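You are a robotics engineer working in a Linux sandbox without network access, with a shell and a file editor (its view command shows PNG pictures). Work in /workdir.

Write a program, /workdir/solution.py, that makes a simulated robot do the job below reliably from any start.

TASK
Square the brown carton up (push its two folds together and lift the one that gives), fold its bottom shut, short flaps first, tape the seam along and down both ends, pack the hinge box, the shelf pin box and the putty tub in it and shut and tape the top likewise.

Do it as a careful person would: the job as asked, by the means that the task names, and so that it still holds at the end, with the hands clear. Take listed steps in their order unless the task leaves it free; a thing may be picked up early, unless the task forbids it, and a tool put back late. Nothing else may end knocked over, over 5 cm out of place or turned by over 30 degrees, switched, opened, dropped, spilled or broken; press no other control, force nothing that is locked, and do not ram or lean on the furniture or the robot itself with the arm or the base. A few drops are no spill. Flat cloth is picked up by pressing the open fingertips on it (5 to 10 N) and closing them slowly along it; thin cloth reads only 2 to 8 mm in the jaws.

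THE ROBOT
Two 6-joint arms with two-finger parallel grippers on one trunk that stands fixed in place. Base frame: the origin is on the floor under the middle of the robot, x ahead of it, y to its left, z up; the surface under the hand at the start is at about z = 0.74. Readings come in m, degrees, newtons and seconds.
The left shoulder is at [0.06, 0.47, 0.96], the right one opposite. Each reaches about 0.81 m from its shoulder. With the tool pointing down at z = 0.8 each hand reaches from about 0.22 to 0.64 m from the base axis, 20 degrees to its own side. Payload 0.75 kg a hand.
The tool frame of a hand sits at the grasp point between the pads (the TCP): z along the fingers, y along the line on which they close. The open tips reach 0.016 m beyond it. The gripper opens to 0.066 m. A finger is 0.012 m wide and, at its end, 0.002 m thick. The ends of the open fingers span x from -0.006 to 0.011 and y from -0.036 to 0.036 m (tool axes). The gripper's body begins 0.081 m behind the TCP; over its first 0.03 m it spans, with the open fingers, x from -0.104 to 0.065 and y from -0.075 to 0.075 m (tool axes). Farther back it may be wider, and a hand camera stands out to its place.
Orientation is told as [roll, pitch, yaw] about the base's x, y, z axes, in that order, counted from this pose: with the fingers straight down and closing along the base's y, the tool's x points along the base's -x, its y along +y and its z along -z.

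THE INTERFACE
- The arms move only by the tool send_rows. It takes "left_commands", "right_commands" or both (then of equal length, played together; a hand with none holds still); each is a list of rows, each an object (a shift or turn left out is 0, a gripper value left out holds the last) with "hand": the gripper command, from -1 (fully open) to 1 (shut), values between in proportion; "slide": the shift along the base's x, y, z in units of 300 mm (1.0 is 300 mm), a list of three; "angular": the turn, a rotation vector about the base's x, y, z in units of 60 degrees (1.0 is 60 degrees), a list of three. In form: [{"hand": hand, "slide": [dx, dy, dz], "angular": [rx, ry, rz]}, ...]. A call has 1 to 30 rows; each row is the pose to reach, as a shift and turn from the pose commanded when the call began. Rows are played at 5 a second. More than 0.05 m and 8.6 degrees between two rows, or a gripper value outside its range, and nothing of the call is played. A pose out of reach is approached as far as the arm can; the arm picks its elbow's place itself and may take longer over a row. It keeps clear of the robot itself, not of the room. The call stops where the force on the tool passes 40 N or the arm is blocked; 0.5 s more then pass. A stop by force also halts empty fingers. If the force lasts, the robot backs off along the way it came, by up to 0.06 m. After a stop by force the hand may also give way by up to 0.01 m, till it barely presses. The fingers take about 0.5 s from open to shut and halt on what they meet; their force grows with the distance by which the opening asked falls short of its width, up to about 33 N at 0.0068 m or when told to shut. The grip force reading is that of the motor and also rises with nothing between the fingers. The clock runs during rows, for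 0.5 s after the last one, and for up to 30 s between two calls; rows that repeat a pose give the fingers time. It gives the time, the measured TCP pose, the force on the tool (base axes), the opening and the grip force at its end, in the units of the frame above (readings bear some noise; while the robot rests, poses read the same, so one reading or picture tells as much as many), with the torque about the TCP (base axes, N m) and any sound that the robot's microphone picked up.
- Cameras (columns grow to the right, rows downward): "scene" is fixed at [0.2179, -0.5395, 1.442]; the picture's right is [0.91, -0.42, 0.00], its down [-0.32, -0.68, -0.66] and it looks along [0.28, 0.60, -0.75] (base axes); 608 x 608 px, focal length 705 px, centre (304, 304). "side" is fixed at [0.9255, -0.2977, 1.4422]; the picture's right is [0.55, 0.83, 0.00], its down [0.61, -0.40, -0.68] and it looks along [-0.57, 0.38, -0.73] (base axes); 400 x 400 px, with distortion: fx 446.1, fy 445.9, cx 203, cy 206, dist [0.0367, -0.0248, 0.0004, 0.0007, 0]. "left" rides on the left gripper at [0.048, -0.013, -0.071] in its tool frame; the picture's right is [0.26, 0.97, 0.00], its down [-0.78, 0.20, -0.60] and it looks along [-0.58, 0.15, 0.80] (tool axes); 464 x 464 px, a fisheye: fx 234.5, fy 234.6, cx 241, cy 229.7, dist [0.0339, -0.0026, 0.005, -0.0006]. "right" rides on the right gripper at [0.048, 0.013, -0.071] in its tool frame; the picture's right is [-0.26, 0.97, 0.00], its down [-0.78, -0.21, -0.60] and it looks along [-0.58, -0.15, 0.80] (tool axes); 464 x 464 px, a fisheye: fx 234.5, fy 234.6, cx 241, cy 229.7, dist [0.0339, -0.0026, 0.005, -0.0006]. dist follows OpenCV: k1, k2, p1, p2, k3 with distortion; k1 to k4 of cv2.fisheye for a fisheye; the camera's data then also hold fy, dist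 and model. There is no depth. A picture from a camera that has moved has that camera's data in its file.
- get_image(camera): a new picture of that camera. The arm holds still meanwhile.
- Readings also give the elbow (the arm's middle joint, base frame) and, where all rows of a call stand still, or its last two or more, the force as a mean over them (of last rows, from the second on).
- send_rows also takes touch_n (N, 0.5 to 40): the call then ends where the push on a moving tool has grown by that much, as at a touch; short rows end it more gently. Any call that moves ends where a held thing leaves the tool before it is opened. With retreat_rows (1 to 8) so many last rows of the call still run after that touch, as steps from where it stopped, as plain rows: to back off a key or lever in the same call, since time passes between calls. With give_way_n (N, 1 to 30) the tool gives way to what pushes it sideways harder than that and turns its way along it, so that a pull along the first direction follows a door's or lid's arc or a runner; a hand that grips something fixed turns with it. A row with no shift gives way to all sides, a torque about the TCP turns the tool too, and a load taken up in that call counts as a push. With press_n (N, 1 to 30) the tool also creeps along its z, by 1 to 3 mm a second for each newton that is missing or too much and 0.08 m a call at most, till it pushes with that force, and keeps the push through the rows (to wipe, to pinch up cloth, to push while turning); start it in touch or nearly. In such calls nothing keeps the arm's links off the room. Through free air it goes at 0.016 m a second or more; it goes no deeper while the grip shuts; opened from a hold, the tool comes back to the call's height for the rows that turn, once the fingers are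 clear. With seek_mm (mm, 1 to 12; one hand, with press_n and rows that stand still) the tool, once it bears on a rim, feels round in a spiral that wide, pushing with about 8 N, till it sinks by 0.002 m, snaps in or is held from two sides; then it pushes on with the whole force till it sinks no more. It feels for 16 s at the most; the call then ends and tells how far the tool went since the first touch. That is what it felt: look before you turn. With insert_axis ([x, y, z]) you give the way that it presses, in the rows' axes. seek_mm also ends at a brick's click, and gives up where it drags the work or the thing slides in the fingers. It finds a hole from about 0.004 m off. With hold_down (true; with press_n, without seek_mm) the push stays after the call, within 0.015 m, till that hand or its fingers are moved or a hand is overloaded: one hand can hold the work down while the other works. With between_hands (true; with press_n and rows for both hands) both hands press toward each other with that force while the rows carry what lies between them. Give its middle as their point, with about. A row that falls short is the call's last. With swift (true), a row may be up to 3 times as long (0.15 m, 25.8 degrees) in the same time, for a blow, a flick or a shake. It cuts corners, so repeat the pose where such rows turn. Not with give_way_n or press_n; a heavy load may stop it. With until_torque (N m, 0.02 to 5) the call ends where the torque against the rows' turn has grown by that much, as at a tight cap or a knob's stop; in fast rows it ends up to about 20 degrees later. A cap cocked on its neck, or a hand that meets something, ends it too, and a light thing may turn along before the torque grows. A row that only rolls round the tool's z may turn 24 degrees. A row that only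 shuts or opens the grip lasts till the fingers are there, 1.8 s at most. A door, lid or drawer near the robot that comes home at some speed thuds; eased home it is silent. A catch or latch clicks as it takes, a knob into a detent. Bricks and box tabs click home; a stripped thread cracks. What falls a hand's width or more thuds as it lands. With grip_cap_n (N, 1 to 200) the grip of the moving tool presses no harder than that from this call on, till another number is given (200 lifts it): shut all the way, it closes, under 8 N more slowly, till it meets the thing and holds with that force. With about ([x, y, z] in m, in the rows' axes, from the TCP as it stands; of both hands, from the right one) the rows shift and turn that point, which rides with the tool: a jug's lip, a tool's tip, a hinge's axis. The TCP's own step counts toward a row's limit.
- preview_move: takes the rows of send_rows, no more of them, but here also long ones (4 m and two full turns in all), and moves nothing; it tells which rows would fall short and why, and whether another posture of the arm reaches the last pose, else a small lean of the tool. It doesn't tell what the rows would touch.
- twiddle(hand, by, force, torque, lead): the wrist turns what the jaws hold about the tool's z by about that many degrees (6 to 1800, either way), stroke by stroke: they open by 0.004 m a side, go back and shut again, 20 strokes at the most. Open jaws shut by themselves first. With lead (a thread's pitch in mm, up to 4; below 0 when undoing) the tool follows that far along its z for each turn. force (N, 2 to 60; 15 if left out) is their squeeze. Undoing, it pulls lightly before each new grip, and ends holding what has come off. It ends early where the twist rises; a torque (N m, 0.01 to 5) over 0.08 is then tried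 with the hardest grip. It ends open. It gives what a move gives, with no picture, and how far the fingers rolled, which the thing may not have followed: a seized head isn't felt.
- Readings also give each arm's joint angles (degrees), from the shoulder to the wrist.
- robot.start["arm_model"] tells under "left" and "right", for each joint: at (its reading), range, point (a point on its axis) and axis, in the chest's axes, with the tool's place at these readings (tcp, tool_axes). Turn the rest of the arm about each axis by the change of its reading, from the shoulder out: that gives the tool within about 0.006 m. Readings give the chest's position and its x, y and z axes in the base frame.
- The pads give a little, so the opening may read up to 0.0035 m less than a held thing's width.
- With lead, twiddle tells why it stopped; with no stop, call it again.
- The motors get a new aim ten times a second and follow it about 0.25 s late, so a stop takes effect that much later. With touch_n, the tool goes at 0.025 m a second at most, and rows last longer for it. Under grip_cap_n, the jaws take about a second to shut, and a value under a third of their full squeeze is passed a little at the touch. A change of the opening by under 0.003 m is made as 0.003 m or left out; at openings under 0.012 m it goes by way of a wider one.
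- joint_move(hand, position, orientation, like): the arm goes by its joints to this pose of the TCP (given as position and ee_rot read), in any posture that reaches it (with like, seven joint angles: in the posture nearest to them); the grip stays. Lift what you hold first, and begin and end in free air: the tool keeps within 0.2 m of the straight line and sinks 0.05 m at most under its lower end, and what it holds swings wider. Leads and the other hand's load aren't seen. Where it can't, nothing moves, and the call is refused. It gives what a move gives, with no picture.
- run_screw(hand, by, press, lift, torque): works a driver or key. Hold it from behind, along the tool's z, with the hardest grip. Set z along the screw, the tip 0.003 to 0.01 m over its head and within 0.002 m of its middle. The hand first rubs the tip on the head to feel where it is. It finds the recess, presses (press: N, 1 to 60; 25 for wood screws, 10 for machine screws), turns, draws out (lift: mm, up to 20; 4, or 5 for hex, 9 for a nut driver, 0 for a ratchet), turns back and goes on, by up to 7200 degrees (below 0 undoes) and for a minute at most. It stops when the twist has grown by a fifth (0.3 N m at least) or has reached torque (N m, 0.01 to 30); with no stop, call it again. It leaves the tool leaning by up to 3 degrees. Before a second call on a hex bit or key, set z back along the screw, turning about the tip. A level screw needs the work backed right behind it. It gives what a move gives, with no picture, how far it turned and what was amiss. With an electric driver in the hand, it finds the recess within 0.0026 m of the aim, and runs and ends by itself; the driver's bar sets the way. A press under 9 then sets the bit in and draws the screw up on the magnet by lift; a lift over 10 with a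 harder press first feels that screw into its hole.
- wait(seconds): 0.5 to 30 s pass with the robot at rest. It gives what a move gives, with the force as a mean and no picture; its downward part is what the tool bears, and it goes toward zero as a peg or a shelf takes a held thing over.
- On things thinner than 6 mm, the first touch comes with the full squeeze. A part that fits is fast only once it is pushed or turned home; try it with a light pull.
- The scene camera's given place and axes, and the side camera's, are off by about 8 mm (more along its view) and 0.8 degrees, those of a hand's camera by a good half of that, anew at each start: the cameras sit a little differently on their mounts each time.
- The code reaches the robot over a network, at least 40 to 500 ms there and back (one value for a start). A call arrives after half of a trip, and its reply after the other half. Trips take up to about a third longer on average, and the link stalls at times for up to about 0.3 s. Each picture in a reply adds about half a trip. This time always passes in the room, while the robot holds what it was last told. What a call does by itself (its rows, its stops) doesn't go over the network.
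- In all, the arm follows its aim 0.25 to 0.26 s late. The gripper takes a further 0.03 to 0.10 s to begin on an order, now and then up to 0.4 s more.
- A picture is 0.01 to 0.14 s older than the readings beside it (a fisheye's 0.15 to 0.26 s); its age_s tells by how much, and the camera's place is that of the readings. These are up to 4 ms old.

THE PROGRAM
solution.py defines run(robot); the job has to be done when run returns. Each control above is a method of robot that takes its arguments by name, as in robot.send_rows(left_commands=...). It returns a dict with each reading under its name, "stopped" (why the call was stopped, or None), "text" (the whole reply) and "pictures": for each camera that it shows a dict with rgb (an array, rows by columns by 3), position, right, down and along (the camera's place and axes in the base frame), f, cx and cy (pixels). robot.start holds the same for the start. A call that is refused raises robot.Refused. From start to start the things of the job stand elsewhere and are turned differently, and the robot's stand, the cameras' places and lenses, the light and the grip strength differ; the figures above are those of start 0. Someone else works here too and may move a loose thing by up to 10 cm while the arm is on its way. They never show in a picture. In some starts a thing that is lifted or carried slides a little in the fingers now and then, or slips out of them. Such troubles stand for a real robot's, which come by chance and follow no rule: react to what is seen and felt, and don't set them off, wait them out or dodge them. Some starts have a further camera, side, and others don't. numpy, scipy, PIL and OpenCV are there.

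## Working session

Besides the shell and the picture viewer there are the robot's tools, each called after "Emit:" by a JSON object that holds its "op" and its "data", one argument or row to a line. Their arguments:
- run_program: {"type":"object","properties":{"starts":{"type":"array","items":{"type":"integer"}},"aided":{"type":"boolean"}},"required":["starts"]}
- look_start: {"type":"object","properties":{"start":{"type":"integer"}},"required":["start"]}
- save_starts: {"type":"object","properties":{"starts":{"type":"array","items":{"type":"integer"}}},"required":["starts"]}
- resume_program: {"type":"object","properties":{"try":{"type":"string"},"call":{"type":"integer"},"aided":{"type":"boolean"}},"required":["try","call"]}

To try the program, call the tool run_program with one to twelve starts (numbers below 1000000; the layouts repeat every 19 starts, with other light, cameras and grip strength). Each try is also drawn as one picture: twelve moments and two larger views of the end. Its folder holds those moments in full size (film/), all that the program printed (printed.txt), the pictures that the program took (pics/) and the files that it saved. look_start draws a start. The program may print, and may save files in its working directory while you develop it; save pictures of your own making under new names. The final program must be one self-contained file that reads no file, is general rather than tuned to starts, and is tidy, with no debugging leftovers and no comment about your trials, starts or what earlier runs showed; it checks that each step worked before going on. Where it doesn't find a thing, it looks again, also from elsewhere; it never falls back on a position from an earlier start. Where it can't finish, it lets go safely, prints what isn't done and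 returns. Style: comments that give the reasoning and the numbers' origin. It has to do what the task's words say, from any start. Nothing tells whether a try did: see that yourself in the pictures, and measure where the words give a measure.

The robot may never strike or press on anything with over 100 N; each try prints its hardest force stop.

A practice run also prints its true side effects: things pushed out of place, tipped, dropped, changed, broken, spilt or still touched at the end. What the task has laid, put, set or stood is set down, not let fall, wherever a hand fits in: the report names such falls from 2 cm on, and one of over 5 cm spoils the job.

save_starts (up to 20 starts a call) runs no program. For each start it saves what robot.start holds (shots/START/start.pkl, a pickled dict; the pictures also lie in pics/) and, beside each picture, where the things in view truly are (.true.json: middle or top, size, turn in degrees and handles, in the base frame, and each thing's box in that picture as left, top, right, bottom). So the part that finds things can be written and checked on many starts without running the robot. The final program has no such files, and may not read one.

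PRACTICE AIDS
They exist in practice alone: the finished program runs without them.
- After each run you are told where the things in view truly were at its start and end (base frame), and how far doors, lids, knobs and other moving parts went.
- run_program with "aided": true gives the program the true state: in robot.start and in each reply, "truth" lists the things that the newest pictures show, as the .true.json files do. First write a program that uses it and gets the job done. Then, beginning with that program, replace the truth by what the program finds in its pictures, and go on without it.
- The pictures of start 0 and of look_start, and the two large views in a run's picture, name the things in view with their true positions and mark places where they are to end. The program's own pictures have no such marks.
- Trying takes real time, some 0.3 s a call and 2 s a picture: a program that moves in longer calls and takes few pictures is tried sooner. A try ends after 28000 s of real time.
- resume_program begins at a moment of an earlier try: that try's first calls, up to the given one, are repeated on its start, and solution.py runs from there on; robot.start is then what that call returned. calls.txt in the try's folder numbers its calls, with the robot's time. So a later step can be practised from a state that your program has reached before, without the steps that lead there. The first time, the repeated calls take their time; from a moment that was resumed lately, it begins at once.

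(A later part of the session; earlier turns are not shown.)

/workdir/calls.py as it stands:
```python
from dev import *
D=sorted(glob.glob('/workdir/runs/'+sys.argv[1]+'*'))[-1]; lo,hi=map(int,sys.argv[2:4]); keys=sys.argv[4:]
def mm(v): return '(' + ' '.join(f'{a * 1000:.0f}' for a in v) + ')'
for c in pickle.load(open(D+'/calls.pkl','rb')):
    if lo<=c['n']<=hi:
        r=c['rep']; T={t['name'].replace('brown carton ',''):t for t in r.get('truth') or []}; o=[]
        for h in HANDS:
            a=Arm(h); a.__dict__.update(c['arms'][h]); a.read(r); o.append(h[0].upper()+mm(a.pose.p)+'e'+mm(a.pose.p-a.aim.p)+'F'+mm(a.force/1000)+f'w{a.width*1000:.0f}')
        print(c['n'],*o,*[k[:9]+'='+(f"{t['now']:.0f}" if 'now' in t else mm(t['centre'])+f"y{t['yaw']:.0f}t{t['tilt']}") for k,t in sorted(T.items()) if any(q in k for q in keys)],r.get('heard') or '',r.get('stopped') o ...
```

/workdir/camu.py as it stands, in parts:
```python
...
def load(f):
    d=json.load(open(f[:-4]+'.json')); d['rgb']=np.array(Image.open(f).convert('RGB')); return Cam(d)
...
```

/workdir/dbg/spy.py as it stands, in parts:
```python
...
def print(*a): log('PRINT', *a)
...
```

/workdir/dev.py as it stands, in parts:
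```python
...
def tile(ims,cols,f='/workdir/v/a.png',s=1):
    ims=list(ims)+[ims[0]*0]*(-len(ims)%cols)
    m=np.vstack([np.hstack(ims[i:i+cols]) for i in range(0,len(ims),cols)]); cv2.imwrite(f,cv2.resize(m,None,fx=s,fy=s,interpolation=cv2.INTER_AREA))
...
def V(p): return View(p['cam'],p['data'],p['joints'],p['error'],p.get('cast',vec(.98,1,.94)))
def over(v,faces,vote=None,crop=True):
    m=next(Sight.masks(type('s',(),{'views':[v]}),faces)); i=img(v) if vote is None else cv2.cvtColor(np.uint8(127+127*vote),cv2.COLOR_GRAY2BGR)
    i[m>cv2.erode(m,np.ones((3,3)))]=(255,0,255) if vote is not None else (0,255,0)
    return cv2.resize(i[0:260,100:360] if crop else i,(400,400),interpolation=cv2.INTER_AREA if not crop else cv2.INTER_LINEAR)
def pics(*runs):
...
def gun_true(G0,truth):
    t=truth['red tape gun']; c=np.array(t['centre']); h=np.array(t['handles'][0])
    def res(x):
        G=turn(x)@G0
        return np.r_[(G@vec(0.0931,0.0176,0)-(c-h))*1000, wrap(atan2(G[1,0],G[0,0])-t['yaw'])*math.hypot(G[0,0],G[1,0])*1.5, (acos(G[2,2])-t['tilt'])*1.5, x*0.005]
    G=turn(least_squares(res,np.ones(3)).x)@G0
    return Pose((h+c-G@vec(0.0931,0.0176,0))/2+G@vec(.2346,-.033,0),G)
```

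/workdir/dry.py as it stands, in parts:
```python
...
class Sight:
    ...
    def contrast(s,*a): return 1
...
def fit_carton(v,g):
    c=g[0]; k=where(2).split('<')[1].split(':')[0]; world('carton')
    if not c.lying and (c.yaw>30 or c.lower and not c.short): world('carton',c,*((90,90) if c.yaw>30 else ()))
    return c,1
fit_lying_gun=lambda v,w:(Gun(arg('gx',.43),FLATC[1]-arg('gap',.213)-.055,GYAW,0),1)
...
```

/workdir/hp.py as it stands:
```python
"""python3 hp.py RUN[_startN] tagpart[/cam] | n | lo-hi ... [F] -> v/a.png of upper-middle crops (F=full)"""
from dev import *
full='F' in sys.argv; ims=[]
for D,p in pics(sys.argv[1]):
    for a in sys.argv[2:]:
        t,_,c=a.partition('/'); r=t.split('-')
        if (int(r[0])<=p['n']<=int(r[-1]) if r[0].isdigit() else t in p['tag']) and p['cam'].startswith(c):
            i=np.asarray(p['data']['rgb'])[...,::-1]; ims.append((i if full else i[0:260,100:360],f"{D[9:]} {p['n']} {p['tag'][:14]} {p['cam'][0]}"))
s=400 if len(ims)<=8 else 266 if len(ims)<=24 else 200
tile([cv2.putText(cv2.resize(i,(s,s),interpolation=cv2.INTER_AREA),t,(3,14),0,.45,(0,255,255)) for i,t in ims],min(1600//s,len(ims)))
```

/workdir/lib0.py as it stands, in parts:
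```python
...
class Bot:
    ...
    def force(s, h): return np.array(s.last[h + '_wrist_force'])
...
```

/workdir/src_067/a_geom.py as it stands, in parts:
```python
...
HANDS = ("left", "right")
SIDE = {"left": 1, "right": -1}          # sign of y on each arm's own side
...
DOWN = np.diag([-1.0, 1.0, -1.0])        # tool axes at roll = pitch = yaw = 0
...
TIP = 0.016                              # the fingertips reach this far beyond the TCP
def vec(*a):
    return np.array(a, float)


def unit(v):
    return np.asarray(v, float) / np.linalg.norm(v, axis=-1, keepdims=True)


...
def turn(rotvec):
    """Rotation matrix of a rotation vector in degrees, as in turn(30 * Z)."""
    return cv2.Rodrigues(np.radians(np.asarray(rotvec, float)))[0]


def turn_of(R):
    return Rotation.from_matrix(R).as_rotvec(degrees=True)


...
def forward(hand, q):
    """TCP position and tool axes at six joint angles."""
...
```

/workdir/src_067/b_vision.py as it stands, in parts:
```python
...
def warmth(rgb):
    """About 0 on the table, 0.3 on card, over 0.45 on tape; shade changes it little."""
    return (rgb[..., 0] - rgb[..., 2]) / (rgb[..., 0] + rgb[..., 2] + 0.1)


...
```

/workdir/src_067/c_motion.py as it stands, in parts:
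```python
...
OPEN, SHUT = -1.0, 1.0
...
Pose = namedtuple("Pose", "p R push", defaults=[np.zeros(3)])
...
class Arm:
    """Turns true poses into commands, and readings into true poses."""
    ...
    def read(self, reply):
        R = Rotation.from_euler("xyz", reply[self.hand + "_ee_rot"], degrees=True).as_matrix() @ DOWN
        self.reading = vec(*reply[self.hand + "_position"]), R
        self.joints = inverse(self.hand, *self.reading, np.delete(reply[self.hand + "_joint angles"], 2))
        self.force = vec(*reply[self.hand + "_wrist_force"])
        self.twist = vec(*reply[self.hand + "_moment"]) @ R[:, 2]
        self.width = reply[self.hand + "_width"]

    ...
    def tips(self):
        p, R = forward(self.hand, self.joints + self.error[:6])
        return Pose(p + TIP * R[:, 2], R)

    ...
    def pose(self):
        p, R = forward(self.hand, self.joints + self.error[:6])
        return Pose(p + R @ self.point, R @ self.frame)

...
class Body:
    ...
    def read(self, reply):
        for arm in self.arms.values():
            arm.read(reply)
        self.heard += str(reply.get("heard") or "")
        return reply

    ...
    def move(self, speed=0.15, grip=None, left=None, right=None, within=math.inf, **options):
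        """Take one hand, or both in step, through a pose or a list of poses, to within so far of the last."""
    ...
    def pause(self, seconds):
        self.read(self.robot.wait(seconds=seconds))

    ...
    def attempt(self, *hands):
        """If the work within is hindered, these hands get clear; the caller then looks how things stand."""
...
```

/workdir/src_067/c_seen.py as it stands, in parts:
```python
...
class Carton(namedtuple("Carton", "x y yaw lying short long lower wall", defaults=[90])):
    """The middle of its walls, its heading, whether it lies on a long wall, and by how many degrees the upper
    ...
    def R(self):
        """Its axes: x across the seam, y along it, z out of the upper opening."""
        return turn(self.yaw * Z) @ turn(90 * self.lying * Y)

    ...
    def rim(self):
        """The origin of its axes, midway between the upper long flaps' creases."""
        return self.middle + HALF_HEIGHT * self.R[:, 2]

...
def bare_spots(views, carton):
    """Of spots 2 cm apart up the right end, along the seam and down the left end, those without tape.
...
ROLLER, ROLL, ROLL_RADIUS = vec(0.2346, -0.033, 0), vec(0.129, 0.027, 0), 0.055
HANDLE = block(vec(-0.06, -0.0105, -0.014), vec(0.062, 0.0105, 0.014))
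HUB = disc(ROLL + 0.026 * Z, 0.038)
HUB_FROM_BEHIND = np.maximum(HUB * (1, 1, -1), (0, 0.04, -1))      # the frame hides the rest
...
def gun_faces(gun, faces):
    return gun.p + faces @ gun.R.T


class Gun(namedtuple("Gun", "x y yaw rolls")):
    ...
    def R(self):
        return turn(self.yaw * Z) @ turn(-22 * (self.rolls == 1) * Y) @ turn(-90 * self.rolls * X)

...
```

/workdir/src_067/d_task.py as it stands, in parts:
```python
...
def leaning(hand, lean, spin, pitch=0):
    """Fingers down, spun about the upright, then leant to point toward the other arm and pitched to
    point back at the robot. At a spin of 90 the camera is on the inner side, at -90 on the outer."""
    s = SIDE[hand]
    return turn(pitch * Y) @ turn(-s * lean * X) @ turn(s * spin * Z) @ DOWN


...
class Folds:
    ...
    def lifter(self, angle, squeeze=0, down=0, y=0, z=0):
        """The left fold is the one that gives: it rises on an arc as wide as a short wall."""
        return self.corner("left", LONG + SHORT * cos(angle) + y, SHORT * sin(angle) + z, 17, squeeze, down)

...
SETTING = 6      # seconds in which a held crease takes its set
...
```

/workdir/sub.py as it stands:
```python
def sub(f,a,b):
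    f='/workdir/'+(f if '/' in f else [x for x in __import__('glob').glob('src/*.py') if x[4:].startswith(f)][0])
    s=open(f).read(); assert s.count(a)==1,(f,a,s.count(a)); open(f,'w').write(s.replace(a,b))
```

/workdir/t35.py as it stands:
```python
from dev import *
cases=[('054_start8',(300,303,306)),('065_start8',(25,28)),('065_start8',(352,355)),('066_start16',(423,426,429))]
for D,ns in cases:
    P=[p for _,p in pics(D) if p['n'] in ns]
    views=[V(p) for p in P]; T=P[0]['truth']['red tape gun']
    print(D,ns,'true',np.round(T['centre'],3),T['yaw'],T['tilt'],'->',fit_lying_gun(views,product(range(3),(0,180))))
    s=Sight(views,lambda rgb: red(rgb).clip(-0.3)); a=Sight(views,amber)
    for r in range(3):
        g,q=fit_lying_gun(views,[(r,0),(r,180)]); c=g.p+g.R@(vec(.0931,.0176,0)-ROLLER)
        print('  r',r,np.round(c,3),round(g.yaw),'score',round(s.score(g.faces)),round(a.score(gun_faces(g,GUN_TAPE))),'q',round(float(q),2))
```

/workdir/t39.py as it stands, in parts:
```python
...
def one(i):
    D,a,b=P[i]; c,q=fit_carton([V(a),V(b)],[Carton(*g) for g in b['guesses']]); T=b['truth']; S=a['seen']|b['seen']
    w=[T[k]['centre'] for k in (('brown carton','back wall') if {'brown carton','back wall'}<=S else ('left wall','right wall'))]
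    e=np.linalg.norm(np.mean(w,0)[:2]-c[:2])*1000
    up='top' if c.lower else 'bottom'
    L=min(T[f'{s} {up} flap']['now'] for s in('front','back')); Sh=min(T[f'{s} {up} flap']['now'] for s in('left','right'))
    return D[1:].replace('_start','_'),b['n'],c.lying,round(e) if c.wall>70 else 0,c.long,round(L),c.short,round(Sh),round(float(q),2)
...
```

```bash
cd /workdir && cat > t40.py <<'E'
from dev import *
def mm(v): return '(' + ' '.join(f'{a * 1000:.0f}' for a in v) + ')'
for r in sys.argv[1:]:
 for D in sorted(glob.glob(f'runs/{r}*')):
  print(D[5:])
  for c in pickle.load(open(D+'/calls.pkl','rb')):
    if c['where'].startswith('lay_gun_down'):
        r=c['rep']; T={t['name']:t for t in r.get('truth') or []}
        a=Arm('right'); a.__dict__.update(c['arms']['right']); a.read(r)
        if 'red tape gun' not in T: continue
        g=gun_true(a.pose.R,T); p,R=forward('right',a.joints+a.error[:6]); H=R@DOWN@turn(180*Z)
        print('  ',c['n'],'aim',mm(a.aim.p),'true',mm(g.p-a.aim.p),'jaw',mm(turn_of(H.T@g.R)/1000),mm(g.R.T@(p+TIP*R[:,2]-g.p)+ROLLER),'Fz',round(a.force[2]),'M',round(np.linalg.norm(r['right_moment']),1),'w',round(a.width*1000),r.get('heard') or '')
E
python3 t40.py 067
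```

```text
067_start16
   247 aim (411 -340 761) true (-9 12 -8) jaw (0 2 0) (30 5 -23) Fz -2 M 0.1 w 22 
   248 aim (521 -337 771) true (1 -6 -4) jaw (1 -1 0) (32 2 -20) Fz 1 M 0.2 w 22 
   249 aim (535 -336 767) true (1 -5 2) jaw (-1 -2 0) (32 2 -21) Fz 12 M 0.5 w 22 
067_start20
   190 aim (410 -337 761) true (-6 19 2) jaw (-1 4 -1) (40 1 -24) Fz -1 M 0.2 w 22 
   191 aim (524 -297 771) true (-6 -9 -5) jaw (1 0 -1) (40 0 -23) Fz -4 M 0.2 w 22 
   192 aim (546 -289 766) true (-6 -9 2) jaw (-2 -2 -0) (40 1 -23) Fz -1 M 0.3 w 22 
   405 aim (415 -335 762) true (-10 26 -2) jaw (-2 6 -1) (37 2 -24) Fz -2 M 0.2 w 22 
   406 aim (536 -293 769) true (-2 -8 1) jaw (-1 -1 -1) (37 1 -23) Fz 1 M 0.2 w 22 
   407 aim (546 -289 766) true (-3 -6 5) jaw (-1 -3 -0) (36 0 -23) Fz 12 M 0.4 w 22 
067_start21
067_start22
   183 aim (409 -339 761) true (-5 22 -2) jaw (-1 4 -1) (36 1 -20) Fz -3 M 0.1 w 22 
   184 aim (513 -326 770) true (1 -3 -0) jaw (-1 -1 -0) (35 -1 -22) Fz -3 M 0.1 w 22 
   185 aim (534 -323 766) true (-1 -5 6) jaw (-2 -3 0) (34 -0 -22) Fz 14 M 0.4 w 22 
   498 aim (416 -338 763) true (-12 20 -3) jaw (-3 4 -1) (37 2 -20) Fz -3 M 0.2 w 22 
   499 aim (529 -324 766) true (-1 -4 2) jaw (-1 -3 0) (35 -0 -21) Fz 0 M 0.2 w 22 
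   500 aim (534 -323 766) true (-2 -3 6) jaw (-2 -3 0) (35 -1 -22) Fz 14 M 0.4 w 22 
067_start23
   183 aim (411 -338 762) true (-8 30 -7) jaw (-0 7 -2) (32 2 -21) Fz -2 M 0.2 w 22 
   184 aim (516 -317 769) true (3 -6 -0) jaw (0 -2 -1) (32 -1 -21) Fz -4 M 0.3 w 22 
   185 aim (537 -313 766) true (0 -3 3) jaw (-2 -3 -0) (33 -1 -21) Fz 14 M 0.4 w 22 
   410 aim (417 -337 763) true (-18 29 -11) jaw (-4 7 -2) (28 3 -22) Fz -2 M 0.2 w 22 
   411 aim (528 -315 767) true (7 -3 3) jaw (-2 -3 -0) (28 -1 -21) Fz 1 M 0.2 w 22 
   412 aim (537 -313 766) true (5 -2 6) jaw (-2 -3 -0) (28 -1 -22) Fz 13 M 0.3 w 22 
067_start24
   184 aim (412 -342 761) true (-116 56 -7) jaw (3 4 -21) (-27 -6 -33) Fz 10 M 2.0 w 27 
   185 aim (552 -369 766) true (-203 -61 -8) jaw (2 3 -18) (-32 -3 -36) Fz 2 M 0.6 w 26 
   186 aim (580 -374 764) true (-226 -56 -5) jaw (0 0 -17) (-33 -2 -36) Fz 1 M 0.6 w 26 
   187 aim (580 -374 764) true (-195 -67 -3) jaw (1 -3 -16) (-34 -3 -36) Fz 0 M 0.5 w 25 
   188 aim (580 -374 764) true (75 14 7) jaw (-6 0 1) (-39 6 -33) Fz 0 M 0.2 w 19 
   252 aim (417 -341 761) true (-11 -16 3) jaw (-2 -14 -1) (33 -5 6) Fz -2 M 0.2 w 22 
   253 aim (612 -356 765) true (5 -10 3) jaw (-1 -12 0) (28 4 7) Fz -2 M 0.3 w 22 
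   254 aim (651 -358 762) true (14 9 22) jaw (-5 -5 0) (30 3 2) Fz 38 M 0.3 w 23 
   350 aim (417 -341 761) true (-2 24 1) jaw (-2 6 -2) (41 -5 -25) Fz -2 M 0.2 w 22 
   351 aim (612 -356 765) true (0 -8 3) jaw (-0 -2 0) (35 3 -24) Fz 0 M 0.2 w 22 
   352 aim (651 -358 762) true (-3 -5 6) jaw (-1 -3 1) (36 3 -23) Fz 10 M 0.4 w 22 
   415 aim (417 -341 761) true (-1 19 -1) jaw (-0 4 -1) (36 -5 -25) Fz -2 M 0.2 w 22 
   416 aim (612 -356 765) true (3 -9 3) jaw (-1 -2 0) (32 4 -25) Fz 0 M 0.3 w 22 
   417 aim (651 -358 762) true (0 -4 6) jaw (-1 -3 1) (32 3 -24) Fz 8 M 0.4 w 22 
   479 aim (417 -341 761) true (-5 20 1) jaw (-4 5 -3) (39 -4 -25) Fz -2 M 0.2 w 22 
   480 aim (612 -356 765) true (2 -8 4) jaw (-1 -3 0) (33 4 -23) Fz 1 M 0.2 w 22 
   481 aim (651 -358 762) true (-0 -7 10) jaw (-1 -4 0) (33 3 -23) Fz 16 M 0.3 w 22 
   542 aim (413 -341 760) true (-2 13 1) jaw (-2 3 -1) (38 -5 -26) Fz -2 M 0.2 w 22 
   543 aim (599 -355 767) true (2 -8 1) jaw (-1 -2 0) (32 4 -26) Fz -4 M 0.2 w 22 
   544 aim (651 -358 762) true (0 -6 6) jaw (-3 -3 1) (32 4 -24) Fz 9 M 0.4 w 22 
067_start25
   199 aim (409 -338 761) true (-2 19 -8) jaw (1 3 -0) (27 -3 -22) Fz 1 M 0.3 w 22 
   200 aim (512 -315 772) true (10 -9 -3) jaw (2 -2 -0) (23 0 -22) Fz -3 M 0.2 w 22 
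   201 aim (534 -310 766) true (10 -5 3) jaw (-4 -3 -0) (23 1 -21) Fz 10 M 0.5 w 22 
   425 aim (416 -336 763) true (-6 14 -9) jaw (-2 3 -1) (27 -2 -23) Fz 1 M 0.2 w 22 
   426 aim (525 -312 768) true (10 -3 2) jaw (0 -3 -0) (23 1 -22) Fz 0 M 0.2 w 22 
   427 aim (534 -310 766) true (9 -3 3) jaw (-1 -3 0) (24 1 -22) Fz 9 M 0.4 w 22 
067_start26
   185 aim (413 -345 761) true (-4 24 -2) jaw (3 3 -1) (37 -1 -18) Fz -2 M 0.2 w 22 
   186 aim (555 -395 768) true (2 -1 0) jaw (-2 -1 -0) (33 -2 -24) Fz -4 M 0.1 w 22 
   187 aim (596 -409 765) true (-1 4 2) jaw (-3 -2 1) (33 -2 -23) Fz -1 M 0.3 w 22 
   420 aim (424 -348 763) true (-6 25 -10) jaw (-2 5 0) (30 -0 -19) Fz -2 M 0.2 w 22 
   421 aim (583 -404 766) true (8 4 3) jaw (-2 -2 1) (26 -2 -23) Fz -1 M 0.3 w 22 
   422 aim (596 -409 765) true (7 6 4) jaw (-2 -2 1) (25 -2 -23) Fz 0 M 0.2 w 22 
```

```bash
cd /workdir && awk -F'[][]' '$2>=466' runs/067_start16/log.txt | grep -v "find_gun:6" | cut -c1-130; awk -F'[][]' '$2>=345 && $2<=425' runs/067_start22/log.txt | cut -c1-130;  python3 calls.py 067_start22 371 376 "top flap"
```

```text
[468] MOVED red tape gun (439 -364 898) (492 -457 767) t 174 tape:2<seal:11
[468] STOP tape:2<seal:11 stopped in row 16 (right hand): the held thing left the tool; the commanded pose is now the measured
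[468] PRINT Backing off: stopped in row 16 (right hand): the held thing left the tool; the commanded pose is now the measured one
[476] seal:16 (372 -11) 42  s85 l50 w90 err(-3 3 -1) q0.77 BT=51 FT=52 LT=89 RT=89 W=88 thud
[488] find_gun:9 (473 -428) 148 r2/4 q0.48 err(4 -4 -11)
[493] take_gun:4 (478 -429) 145 r2/1 q0.71 err(10 -0 -11)
[499]   offset take_gun:16 8
[505] STOP jump:7<swing_wrist:4 stopped (right hand): the held thing left the tool; the commanded pose is now the measured one
[507] MOVED red tape gun (341 -271 768) (337 -267 767) t 174 find_gun:4<fetch_gun:3
[513] MOVED red tape gun (337 -267 767) (334 -263 767) t 175 find_gun:4<fetch_gun:3
[517] MOVED red tape gun (334 -263 767) (331 -260 767) t 175 pause:1<find_gun:5
[518] find_gun:9 (371 -253) 29 r2/4 q0.61 err(4 0 -14)
[520] MOVED red tape gun (331 -260 767) (327 -257 767) t 174 right_gun:4<fetch_gun:8
[523] take_gun:4 (365 -243) 28 r2/1 q0.81 err(5 2 -14)
[529]   offset take_gun:16 12
[546] find_gun:9 (353 -314) 37 r2/4 q0.62 err(-1 3 -8)
[551] take_gun:4 (353 -317) 35 r2/1 q0.84 err(3 -2 -8)
[558]   offset take_gun:16 7
[563] STOP jump:7<swing_wrist:4 stopped (right hand): the held thing left the tool; the commanded pose is now the measured one
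[569] MOVED red tape gun (339 -416 768) (334 -415 767) t 176 pause:1<find_gun:5
[574] MOVED red tape gun (334 -415 767) (330 -413 767) t 176 find_gun:4<fetch_gun:3
[576] find_gun:9 (365 -388) 53 r2/4 q0.54 err(6 3 -8)
[577] MOVED red tape gun (330 -413 767) (325 -411 767) t 175 jump:7<swing_wrist:4
[581] take_gun:4 (355 -385) 53 r2/1 q0.77 err(5 2 -8)
[588]   offset take_gun:16 10
[593] STOP jump:7<swing_wrist:4 stopped (right hand): the held thing left the tool; the commanded pose is now the measured one
[606] find_gun:9 (361 -244) 30 r2/4 q0.69 err(0 5 -8)
[611] take_gun:4 (363 -244) 29 r2/1 q0.72 err(6 3 -8)
[619]   offset take_gun:16 13
[628] MOVED red tape gun (336 -370 767) (332 -369 767) t 176 find_gun:4<fetch_gun:3
[633] MOVED red tape gun (332 -369 767) (328 -367 767) t 175 find_gun:5<fetch_gun:3
[636] MOVED red tape gun (328 -367 767) (324 -366 768) t 174 find_gun:5<fetch_gun:3
[636] find_gun:9 (361 -340) 57 r2/4 q0.64 err(12 1 -14)
[641] take_gun:4 (350 -341) 58 r2/1 q0.80 err(6 -1 -8)
[648]   offset take_gun:16 9
[665] find_gun:9 (435 -406) 23 r1/4 q0.58 err(5 6 3)
[670] take_gun:4 (438 -407) 23 r1/1 q0.25 err(9 5 3)
[670] PRINT Backing off: the tape gun is no longer where it was seen
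[685] find_gun:9 (433 -406) 23 r1/4 q0.60 err(4 5 3)
[690] take_gun:4 (438 -405) 24 r1/1 q0.34 err(9 7 3)
[690] PRINT Backing off: the tape gun is no longer where it was seen
[705] find_gun:9 (434 -406) 23 r1/4 q0.59 err(4 5 3)
[710] take_gun:4 (438 -406) 23 r1/1 q0.28 err(9 6 3)
[710] PRINT Backing off: the tape gun is no longer where it was seen
[713] PRINT Gave up, as the tape gun cannot be taken up. Not done: tape the top
[354] fold_shut:15 (376 45) 0  s55 l0 w90 err(0 -1 -1) q0.76 LT=52 RT=52
[368] fold_shut:15 (374 50) 2  s85 l20 w90 err(0 -0 -1) q0.83 BT=19 FT=19 LT=82 RT=82
[374] STOP crease_long_flaps:3<fold_shut:14 stopped in row 23 (left hand): the force on the tool passed its limit at 49 N (the rea
[374] PRINT Backing off: stopped in row 23 (left hand): the force on the tool passed its limit at 49 N (the readings are from afte
[380] fold_shut:15 (380 59) 8  s85 l20 w90 err(1 0 -1) q0.83 BT=20 FT=19 LT=82 RT=82
[393] fold_shut:15 (390 67) 13  s85 l35 w90 err(-0 -1 -1) q0.82 BT=48 FT=33 LT=87 RT=87
[405] shift:17 (407 46) -0  s85 l35 w90 err(0 -2 -1) q0.83 BT=48 FT=33 LT=87 RT=87
[417] shift:17 (377 46) -0  s85 l35 w90 err(-0 -1 -1) q0.84 BT=48 FT=33 LT=87 RT=87
371 L(456 47 944)e(1 2 -3)F(1 -2 2)w0 R(301 55 950)e(0 0 3)F(-2 -2 0)w0 back top =19 front top=19 left top =82 right top=82  
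372 L(454 48 943)e(-1 3 -4)F(2 -2 1)w0 R(301 55 949)e(0 1 1)F(-1 -1 1)w0 back top =19 front top=19 left top =82 right top=82  
373 L(455 49 943)e(-0 4 -5)F(-2 2 -2)w0 R(301 55 949)e(0 0 1)F(-2 -2 0)w0 back top =19 front top=19 left top =82 right top=82  
374 L(447 62 901)e(45 19 52)F(0 0 0)w0 R(308 78 873)e(-46 22 24)F(-2 0 1)w0 back top =25 front top=26 left top =84 right top=84  stopped in row 23 (left hand): the force on the tool passed its limit at 49 N (the readings are from after the stop); the commanded pose is now the measured one
375 L(440 84 1022)e(1 1 2)F(-0 0 -3)w0 R(308 78 873)e(-0 0 0)F(-1 -1 0)w0 back top =21 front top=26 left top =84 right top=84  
376 L(440 84 1025)e(2 0 5)F(1 0 -3)w0 R(311 57 1028)e(5 1 8)F(0 1 -3)w0 back top =20 front top=19 left top =82 right top=82  
```

```bash
cd /workdir && cat > t41.py <<'E'
from dev import *
def mm(v): return '(' + ' '.join(f'{a * 1000:.0f}' for a in v) + ')'
for r in sys.argv[1:]:
 for D in sorted(glob.glob(f'runs/{r}*')):
  C=pickle.load(open(D+'/calls.pkl','rb')); k=0
  def ang(c):
    T={t['name'].replace('brown carton ',''):t for t in c['rep'].get('truth') or []}
    return '/'.join(f"{T[n]['now']:.0f}" if n in T else '-' for n in [f"{s} {'top' if c['n']>200 else 'bottom'} flap" for s in ('front','back')])
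  o=[]
  for i,c in enumerate(C):
    if c['where'].startswith('pause:1<catch_short'):
        a=[]
        for h in HANDS:
            A=Arm(h); A.__dict__.update(c['arms'][h]); A.read(c['rep']); a.append(mm(A.pose.p-A.aim.p))
        o.append(f"{c['n']} {ang(C[i-3])} {ang(c)}->{ang(C[i+2])} "+''.join(a))
  print(D[6:].replace('start',''),*o,sep=' | ')
E
python3 t41.py 065 066 067
```

```text
65_10 | 110 32/34 49/51->26/28 (4 5 -0)(-12 7 -3) | 326 27/33 44/52->23/27 (3 2 0)(-15 7 -2)
65_13 | 104 32/32 50/49->26/26 (5 4 -0)(-11 6 -3) | 404 30/32 46/50->24/25 (4 -0 1)(-12 8 -2)
65_8 | 107 30/30 48/48->26/26 (4 4 -0)(-14 8 -2) | 326 30/31 47/48->24/25 (5 2 2)(-14 7 -2)
65_9 | 110 31/31 47/47->24/24 (3 2 0)(-15 8 -0) | 320 30/32 47/48->24/24 (4 -0 1)(-13 9 -2)
66_0 | 119 26/30 43/46->22/23 (7 5 2)(-14 9 -0) | 370 30/28 46/43->24/22 (4 3 4)(-13 8 -2)
66_11 | 108 31/31 49/49->26/26 (4 3 -1)(-12 7 -3) | 323 29/32 45/49->24/25 (3 -1 1)(-13 7 -2)
66_12 | 110 33/30 51/48->28/26 (4 3 -0)(-11 7 -2) | 404 31/28 48/46->25/23 (6 5 4)(-12 8 -2)
66_14 | 110 33/27 51/42->27/22 (4 3 -0)(-16 9 -2) | 343 28/31 45/49->24/26 (5 3 2)(-14 8 -3)
66_15 | 106 33/31 52/48->27/26 (4 4 -2)(-12 6 -2) | 324 30/34 46/50->24/26 (3 0 2)(-13 7 -1)
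66_16 | 103 30/30 49/48->25/25 (4 3 -0)(-15 7 -3) | 348 24/26 39/44->20/21 (9 6 3)(-18 8 1)
66_17 | 106 32/29 48/46->25/24 (5 4 0)(-15 8 -3) | 325 28/32 45/49->24/25 (3 -0 2)(-12 7 -2)
66_18 | 102 32/31 51/49->26/26 (4 4 -2)(-12 7 -2) | 325 29/30 47/49->24/26 (3 0 1)(-12 7 -1)
67_16 | 106 30/31 48/48->26/26 (5 5 0)(-15 8 -3) | 426 29/28 45/46->24/24 (5 5 3)(-15 8 -3)
67_20 | 105 32/32 49/49->25/25 (3 3 -1)(-15 7 -3) | 329 29/32 46/51->24/25 (1 0 0)(-14 7 -2)
67_21
67_22 | 105 31/30 48/47->25/25 (4 4 -1)(-16 7 -3) | 362 23/26 38/41->19/19 (10 7 3)(-17 8 2)
67_23 | 102 29/31 47/48->25/25 (4 4 -0)(-13 6 -2) | 320 29/30 46/47->24/24 (4 -1 2)(-13 7 -2)
67_24 | 107 32/32 50/48->26/25 (5 4 -1)(-12 6 -3)
67_25 | 109 31/32 50/48->25/25 (3 3 -1)(-14 8 -2) | 340 28/32 45/48->23/24 (4 1 3)(-13 7 -2)
67_26 | 106 32/29 50/47->26/25 (4 3 0)(-12 6 -3) | 344 27/33 46/50->24/25 (3 1 3)(-13 7 -3)
```

```bash
cd /workdir && cat > t42.py <<'E'
from dev import *
def mm(v): return '(' + ' '.join(f'{a * 1000:.0f}' for a in v) + ')'
D=sorted(glob.glob('/workdir/runs/'+sys.argv[1]+'*'))[-1]; lo,hi=map(int,sys.argv[2:4]); last=None
for c in pickle.load(open(D+'/calls.pkl','rb')):
    if lo<=c['n']<=hi:
        r=c['rep']; T={t['name']:t for t in r.get('truth') or []}
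        a=Arm('right'); a.__dict__.update(c['arms']['right']); a.read(r)
        if 'red tape gun' not in T: continue
        t=T['red tape gun']; now=np.r_[t['centre'],t['handles'][0],t['tilt']/500]
        if last is None or np.abs(now-last).max()>.005:
            print(c['n'],c['where'][:22],'tips',mm(a.tips.p),'handle',mm(t['handles'][0]),'c',mm(t['centre']),f"y{t['yaw']:.0f} t{t['tilt']}",'F',mm(a.force/1000),'w',round(a.width*1000),r.get('heard') or ''); last=now
E
python3 t42.py 067_start16 492 536; python3 t42.py 067_start16 641 656; python3 hp.py 067_start16 493 523 656-670 F
```

```text
492 pause:1<take_gun:4 tips (531 -496 822) handle (559 -524 757) c (492 -457 767) y145 t174 F (1 0 2) w 45 
497 grip:1<take_gun:14 tips (532 -501 751) handle (554 -526 757) c (488 -458 766) y144 t174 F (8 -2 -1) w 22 
500 right_gun:9<fetch_gun: tips (377 -368 756) handle (347 -396 761) c (425 -341 767) y46 t176 F (3 -1 -1) w 22 
501 right_gun:9<fetch_gun: tips (367 -334 756) handle (333 -355 761) c (421 -321 767) y32 t176 F (-5 -4 6) w 22 
502 right_gun:12<fetch_gun tips (371 -381 789) handle (335 -397 782) c (426 -375 797) y18 t109 F (-4 1 -1) w 22 
503 grip:1<leave_gun:3 tips (373 -381 791) handle (340 -393 777) c (433 -382 791) y6 t90 F (-4 1 2) w 45 
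504 leave_gun:6<fetch_gun: tips (381 -445 915) handle (369 -446 915) c (434 -402 861) y35 t92 F (5 -2 -8) w 46 
505 jump:7<swing_wrist:4 tips (386 -353 952) handle (250 -296 766) c (341 -271 768) y26 t178 F (-2 0 2) w 44 
506 jump:7<swing_wrist:4 tips (377 -250 1061) handle (248 -296 761) c (339 -271 767) y26 t176 F (1 -0 -2) w 44 
511 pause:1<find_gun:5 tips (419 -199 1080) handle (244 -292 761) c (335 -266 767) y27 t176 F (-7 -5 -4) w 66 
516 find_gun:4<fetch_gun:3 tips (498 -300 1060) handle (241 -289 761) c (332 -261 768) y28 t174 F (-6 -1 -2) w 66 
520 right_gun:4<fetch_gun: tips (282 -270 875) handle (237 -286 761) c (327 -257 767) y28 t174 F (4 3 -0) w 66 
525 take_gun:10<right_gun: tips (275 -259 752) handle (242 -279 761) c (332 -249 767) y29 t176 F (-0 0 3) w 45 
530 right_gun:9<fetch_gun: tips (362 -331 754) handle (329 -353 762) c (416 -316 768) y33 t177 F (-5 -2 1) w 22 
531 right_gun:12<fetch_gun tips (372 -381 789) handle (337 -400 783) c (427 -375 798) y19 t110 F (-4 2 -1) w 22 
532 grip:1<leave_gun:3 tips (373 -381 790) handle (336 -403 778) c (427 -380 794) y17 t103 F (-5 1 2) w 45 
533 leave_gun:6<fetch_gun: tips (382 -445 919) handle (233 -371 761) c (318 -330 767) y36 t176 F (4 -2 -4) w 43 
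642 take_gun:8<right_gun:5 tips (282 -399 799) handle (253 -434 761) c (316 -363 768) y59 t174 F (1 0 2) w 45 
649 right_gun:9<fetch_gun: tips (363 -333 755) handle (328 -356 761) c (415 -319 767) y34 t176 F (-8 -3 8) w 22 
650 right_gun:12<fetch_gun tips (371 -381 789) handle (333 -399 781) c (424 -376 797) y18 t109 F (-4 1 -1) w 22 
651 grip:1<leave_gun:3 tips (372 -381 791) handle (335 -400 776) c (426 -378 794) y17 t105 F (-4 1 2) w 45 
652 leave_gun:6<fetch_gun: tips (382 -444 918) handle (307 -462 772) c (394 -426 789) y23 t90 F (5 -2 -4) w 45 
```

View /workdir/v/a.png

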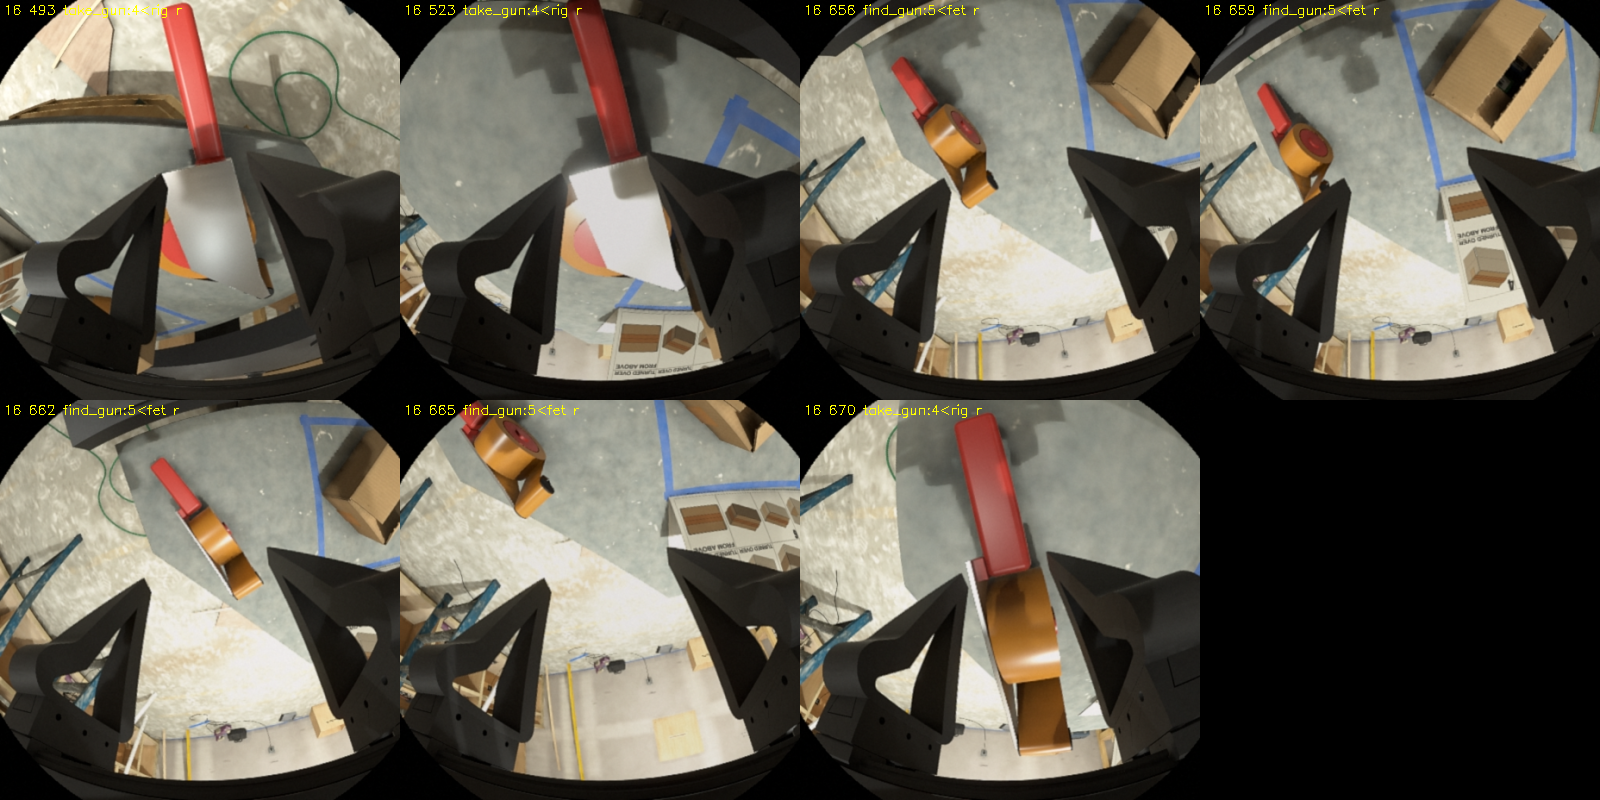

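```bash
cd /workdir && cat > e.py <<'E'
from sub import sub
sub('c_s','''    return (warmth(rgb) - 0.12) / 0.07
''','''    """What is warmer than card tells nothing: it may be tape, or the gun or the tub behind the carton."""
    return np.interp(warmth(rgb), (0.05, 0.19, 0.39, 0.46), (-1, 1, 1, 0))
''')
sub('c_s','''        """The handle and the nearer side of the hub."""
        hub = HUB if (view.p - self.p) @ self.R[:, 2] > 0 else HUB_FROM_BEHIND
        return gun_faces(self, np.array([*HANDLE, hub]) - ROLLER)
''','''        """What shows red: the handle and, unless it is seen edge-on, the nearer side of the hub."""
        facing = unit(view.p - self.p) @ self.R[:, 2]
        hub = [HUB] if facing > 0.3 else [HUB_FROM_BEHIND] if facing < -0.3 else []
        return gun_faces(self, np.array(HANDLE + hub) - ROLLER)
''')
sub('c_m','''    def settle(self''','''    def go(self, grip=None, **ways):
        """A move through free air, which is begun afresh if it is cut short."""
        for _ in range(2):
            with self.attempt(*ways):
                return self.move(grip=grip, **ways)
        return self.move(grip=grip, **ways)

    def settle(self''')
sub('d_','''    body.move(grip=OPEN, **{hand: Pose(vec(0.39, y + SIDE[hand] * (0.19 + farther), 1.07), leaning(hand, 38, 0, 6))
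                            for''','''    body.go(grip=OPEN, **{hand: Pose(vec(0.39, y + SIDE[hand] * (0.19 + farther), 1.07), leaning(hand, 38, 0, 6))
                          for''')
sub('d_','body.move(grip=OPEN, right=Pose(vec(*place)','body.go(grip=OPEN, right=Pose(vec(*place)')
sub('d_','body.move(grip=OPEN, left=Pose(vec(x, y, 1.03)','body.go(grip=OPEN, left=Pose(vec(x, y, 1.03)')
sub('d_','''    body.pause(SETTING)
    body.move(0.06, left=[folds.lifter(a, z=''','''    body.pause(3 * SETTING)
    body.move(0.06, left=[folds.lifter(a, z=''')
sub('g_','body.move(right=Pose(vec(0.39, carton.y','body.go(right=Pose(vec(0.39, carton.y')
sub('e_','for angle in (40, 50):','for angle in (40, 50, 58):')
sub('f_','''    p, R, _ = body.left.aim
    body.move(0.08, left=[Pose(p, R), Pose(vec(*p[:2], max(p[2], carton.rim[2] + 0.09)), R)])
''','''    p, R, _ = body.left.aim
    body.go(left=[Pose(p, R), Pose(vec(*p[:2], max(p[2], carton.rim[2] + 0.09)), R)])
''')
sub('f_','''    body.move(left=carton.pose(vec(0.03, 0.2, 0.12), turn(-20 * Z) @ leaning("left", 50, 0)),
              right''','''    body.go(left=carton.pose(vec(0.03, 0.2, 0.12), turn(-20 * Z) @ leaning("left", 50, 0)),
            right''')
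E
python3 e.py; cat > t43.py <<'E'
from dev import *
for D,p in pics('067_start16'):
    if p['tag'].startswith('take_gun:4') and p['n']>480:
        T=p['truth']['red tape gun']; r=round(T['tilt']/90); v=V(p); g,q=fit_lying_gun([v],[(r,T['yaw'])]); print(p['n'],r,round(float(q),2),round(float(Sight([v],red).contrast(g.faces,6)),2),end='; ')
print()
A=pics('066','067')
for i in range(len(A)):
    D,b=A[i]
    if 'guesses' in b and 'overlook' in b['tag'] and abs(b['guesses'][0][2]-44)<8 and b['guesses'][0][5]>=45:
        a=A[i-1][1]; vs=[V(a),V(b)]; c,q=fit_carton(vs,[Carton(*b['guesses'][0])]); T=b['truth']
        L=min(T[f"{s} {'top' if c.lower else 'bottom'} flap"]['now'] for s in('front','back'))
        print(('T' if L>80 else 'o')+'%d,%d'%tuple(sum(3<=k<14 for k in bare_spots([v,v],c)) for v in vs),end=' ')
E
python3 t43.py; python3 t35.py | grep true | sed 's/np.float..//g' | cut -c1-200; head -30 dry.py | cut -c1-200
```

```text
493 2 0.7 0.83; 523 2 0.82 0.91; 551 2 0.83 0.9; 581 2 0.77 0.86; 611 2 0.83 0.9; 641 2 0.77 0.89; 670 1 0.15 0.38; 690 1 0.13 0.43; 710 1 0.13 0.36; 
o11,11 T0,0 o11,11 T0,0 o11,11 T0,0 o11,11 T0,0 o11,11 o11,11 T0,0 o11,11 T0,0 o11,11 T0,0 o11,11 T0,0 o11,11 T0,0 o11,11 T0,0 o11,11 T0,0 o11,11 o11,11 o11,11 T0,0 o11,11 T0,0 o11,11 T0,0 o11,11 T0,0 o11,11 o11,11 T0,0 o11,11 o11,11 o11,11 T0,0 o11,11 T0,0 o11,11 T0,0 o11,11 T0,0 o11,11 T0,0 o11,11 T0,0 o11,11 T0,0 T0,0 T0,0 T0,0 T0,0 T0,0 T0,0 o11,11 T0,0 o11,11 T0,0 o11,11 T0,0 o11,11 T0,0 054_start8 (300, 303, 306) true [ 0.42 -0.19  0.77] -3.0 176 -> (Gun(x=(0.4518062078163765), y=(-0.20045267327247324), yaw=(-0.913665570748492), rolls=2), (0.5964996))
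065_start8 (25, 28) true [ 0.39 -0.3   0.77] -6.0 0 -> (Gun(x=(0.4295100546791649), y=(-0.29243905749885657), yaw=(-6.448276272671848), rolls=0), (0.6573772))
065_start8 (352, 355) true [ 0.4  -0.3   0.77] -6.0 0 -> (Gun(x=(0.43853475446890083), y=(-0.29707976121228474), yaw=(-6.117349873147816), rolls=0), (0.6287508))
066_start16 (423, 426, 429) true [ 0.57 -0.29  0.79] 119.0 90 -> (Gun(x=(0.554052919539543), y=(-0.25327172128810327), yaw=(118.7404788596316), rolls=1), (0.7462121))
"""kinematic dry run of solution.py: python3 dry.py [-v]"""
import sys,pickle,copy
from scipy.spatial import cKDTree
exec(compile(open('/workdir/solution.py').read(),'solution.py','exec'))
DRY=True; print=builtins.print; _cf=Arm.command_for
def axes(z,y):
    z=unit(z); y=unit(y-z*(z@y)); return np.stack([np.cross(y,z),y,z],1)
def box(lo,hi,d=.008):
    g=[np.linspace(a,b,max(2,int((b-a)/d)+2)) for a,b in zip(lo,hi)]
    P=np.stack(np.meshgrid(*g,indexing='ij'),-1); m=np.ones(P.shape[:3],bool); m[1:-1,1:-1,1:-1]=0; return P[m]
BODY={'rail':box((-.025,-.075,.095),(.025,.075,.125)),'bracket':np.r_[box((-.10,-.025,.105),(-.06,.025,.15)),box((-.12,-.025,.125),(-.03,.025,.155))],'cam':box((.025,-.025,.09),(.065,.025,.115)),'wris
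def cloud(a,w):
    p,R=forward(a.hand,a.goal+a.error[:6]); out=dict(BODY)
    out['finger']=np.array([(x,s*y,h) for h in np.arange(0,.091,.0075) for s in (1,-1) for x in np.linspace(max(-.002-.385*h,-.032),min(.009+.25*h,.03),4) for y in (w/2+.087*h,w/2+min(.003+.385*h,.025
    out={k:p+(v*(1,1,-1)+TIP*Z)@R.T for k,v in out.items()}
    q=a.goal; e=(SHOULDER+UPPER_ARM*(turn(q[0]*Z)@turn((q[1]+ELBOW_KINK-90)*Y))[:,0])*(1,-SIDE[a.hand],1); wr=p-WRIST_TO_TCP*R[:,2]
    F=axes(e-wr,Z+.01*X); out['fore']=wr+box((-.03,-.03,0),(.03,.03,.33),.02)@F.T
    if np.linalg.norm(a.point)>.1:
        G=R@a.frame; r=p+R@a.point; t=np.linspace(0,6.28,30)
        g=np.r_[box((-.06,-.011,-.015),(.06,.011,.015)),box((.222,-.045,-.027),(.247,-.005,.027)),*[np.c_[.129+.055*np.cos(t),.027+.055*np.sin(t),0*t+z] for z in (-.027,0,.027)]]
        out['gun']=r+(g-ROLLER)@G.T
    return out
def carton_cloud(rim,short=None,long=None):
    short=rim.short if short is None else short; long=rim.long if long is None else long
    P=[box((-.0785,-.1135,TABLE-rim.rim[2] if not rim.lying else -.178),(.0785,.1135,0),.005)]; P[0]=P[0][(abs(P[0][:,0])>.078)|(abs(P[0][:,1])>.113)]
    for s in (1,-1):
        for r in np.linspace(0,.076,14):
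            P+=[np.array([(s*(.077-r*sin(long)),y,r*cos(long)) for y in np.linspace(-.107,.107,40)]),np.array([(x,s*(.112-r*sin(short)),r*cos(short)-.0035) for x in np.linspace(-.072,.072,28)])]
    return rim.rim+np.concatenate(P)@rim.R.T
WORLD={}
```

```bash
cd /workdir && cat > t44.py <<'E'
from dev import *
for D,p in pics('067_start16'):
    if p['n']==670:
        T=p['truth']['red tape gun']; v=V(p); g,q=fit_lying_gun([v],[(1,T['yaw'])]); print(g,q,T)
        tile([over(v,g.faces),over(v,g.faces,Sight([v],red).votes[0])],2)
E
python3 t44.py
```

```text
Gun(x=np.float64(0.4396193476836482), y=np.float64(-0.4108549961745597), yaw=np.float64(21.256431255291403), rolls=1) 0.14967409 {'name': 'red tape gun', 'centre': [0.394, -0.426, 0.789], 'size': [0.307, 0.125, 0.058], 'yaw': 23.0, 'tilt': 90, 'foot_top_z': [0.676, 0.903], 'handles': [[0.307, -0.462, 0.772]]}
```

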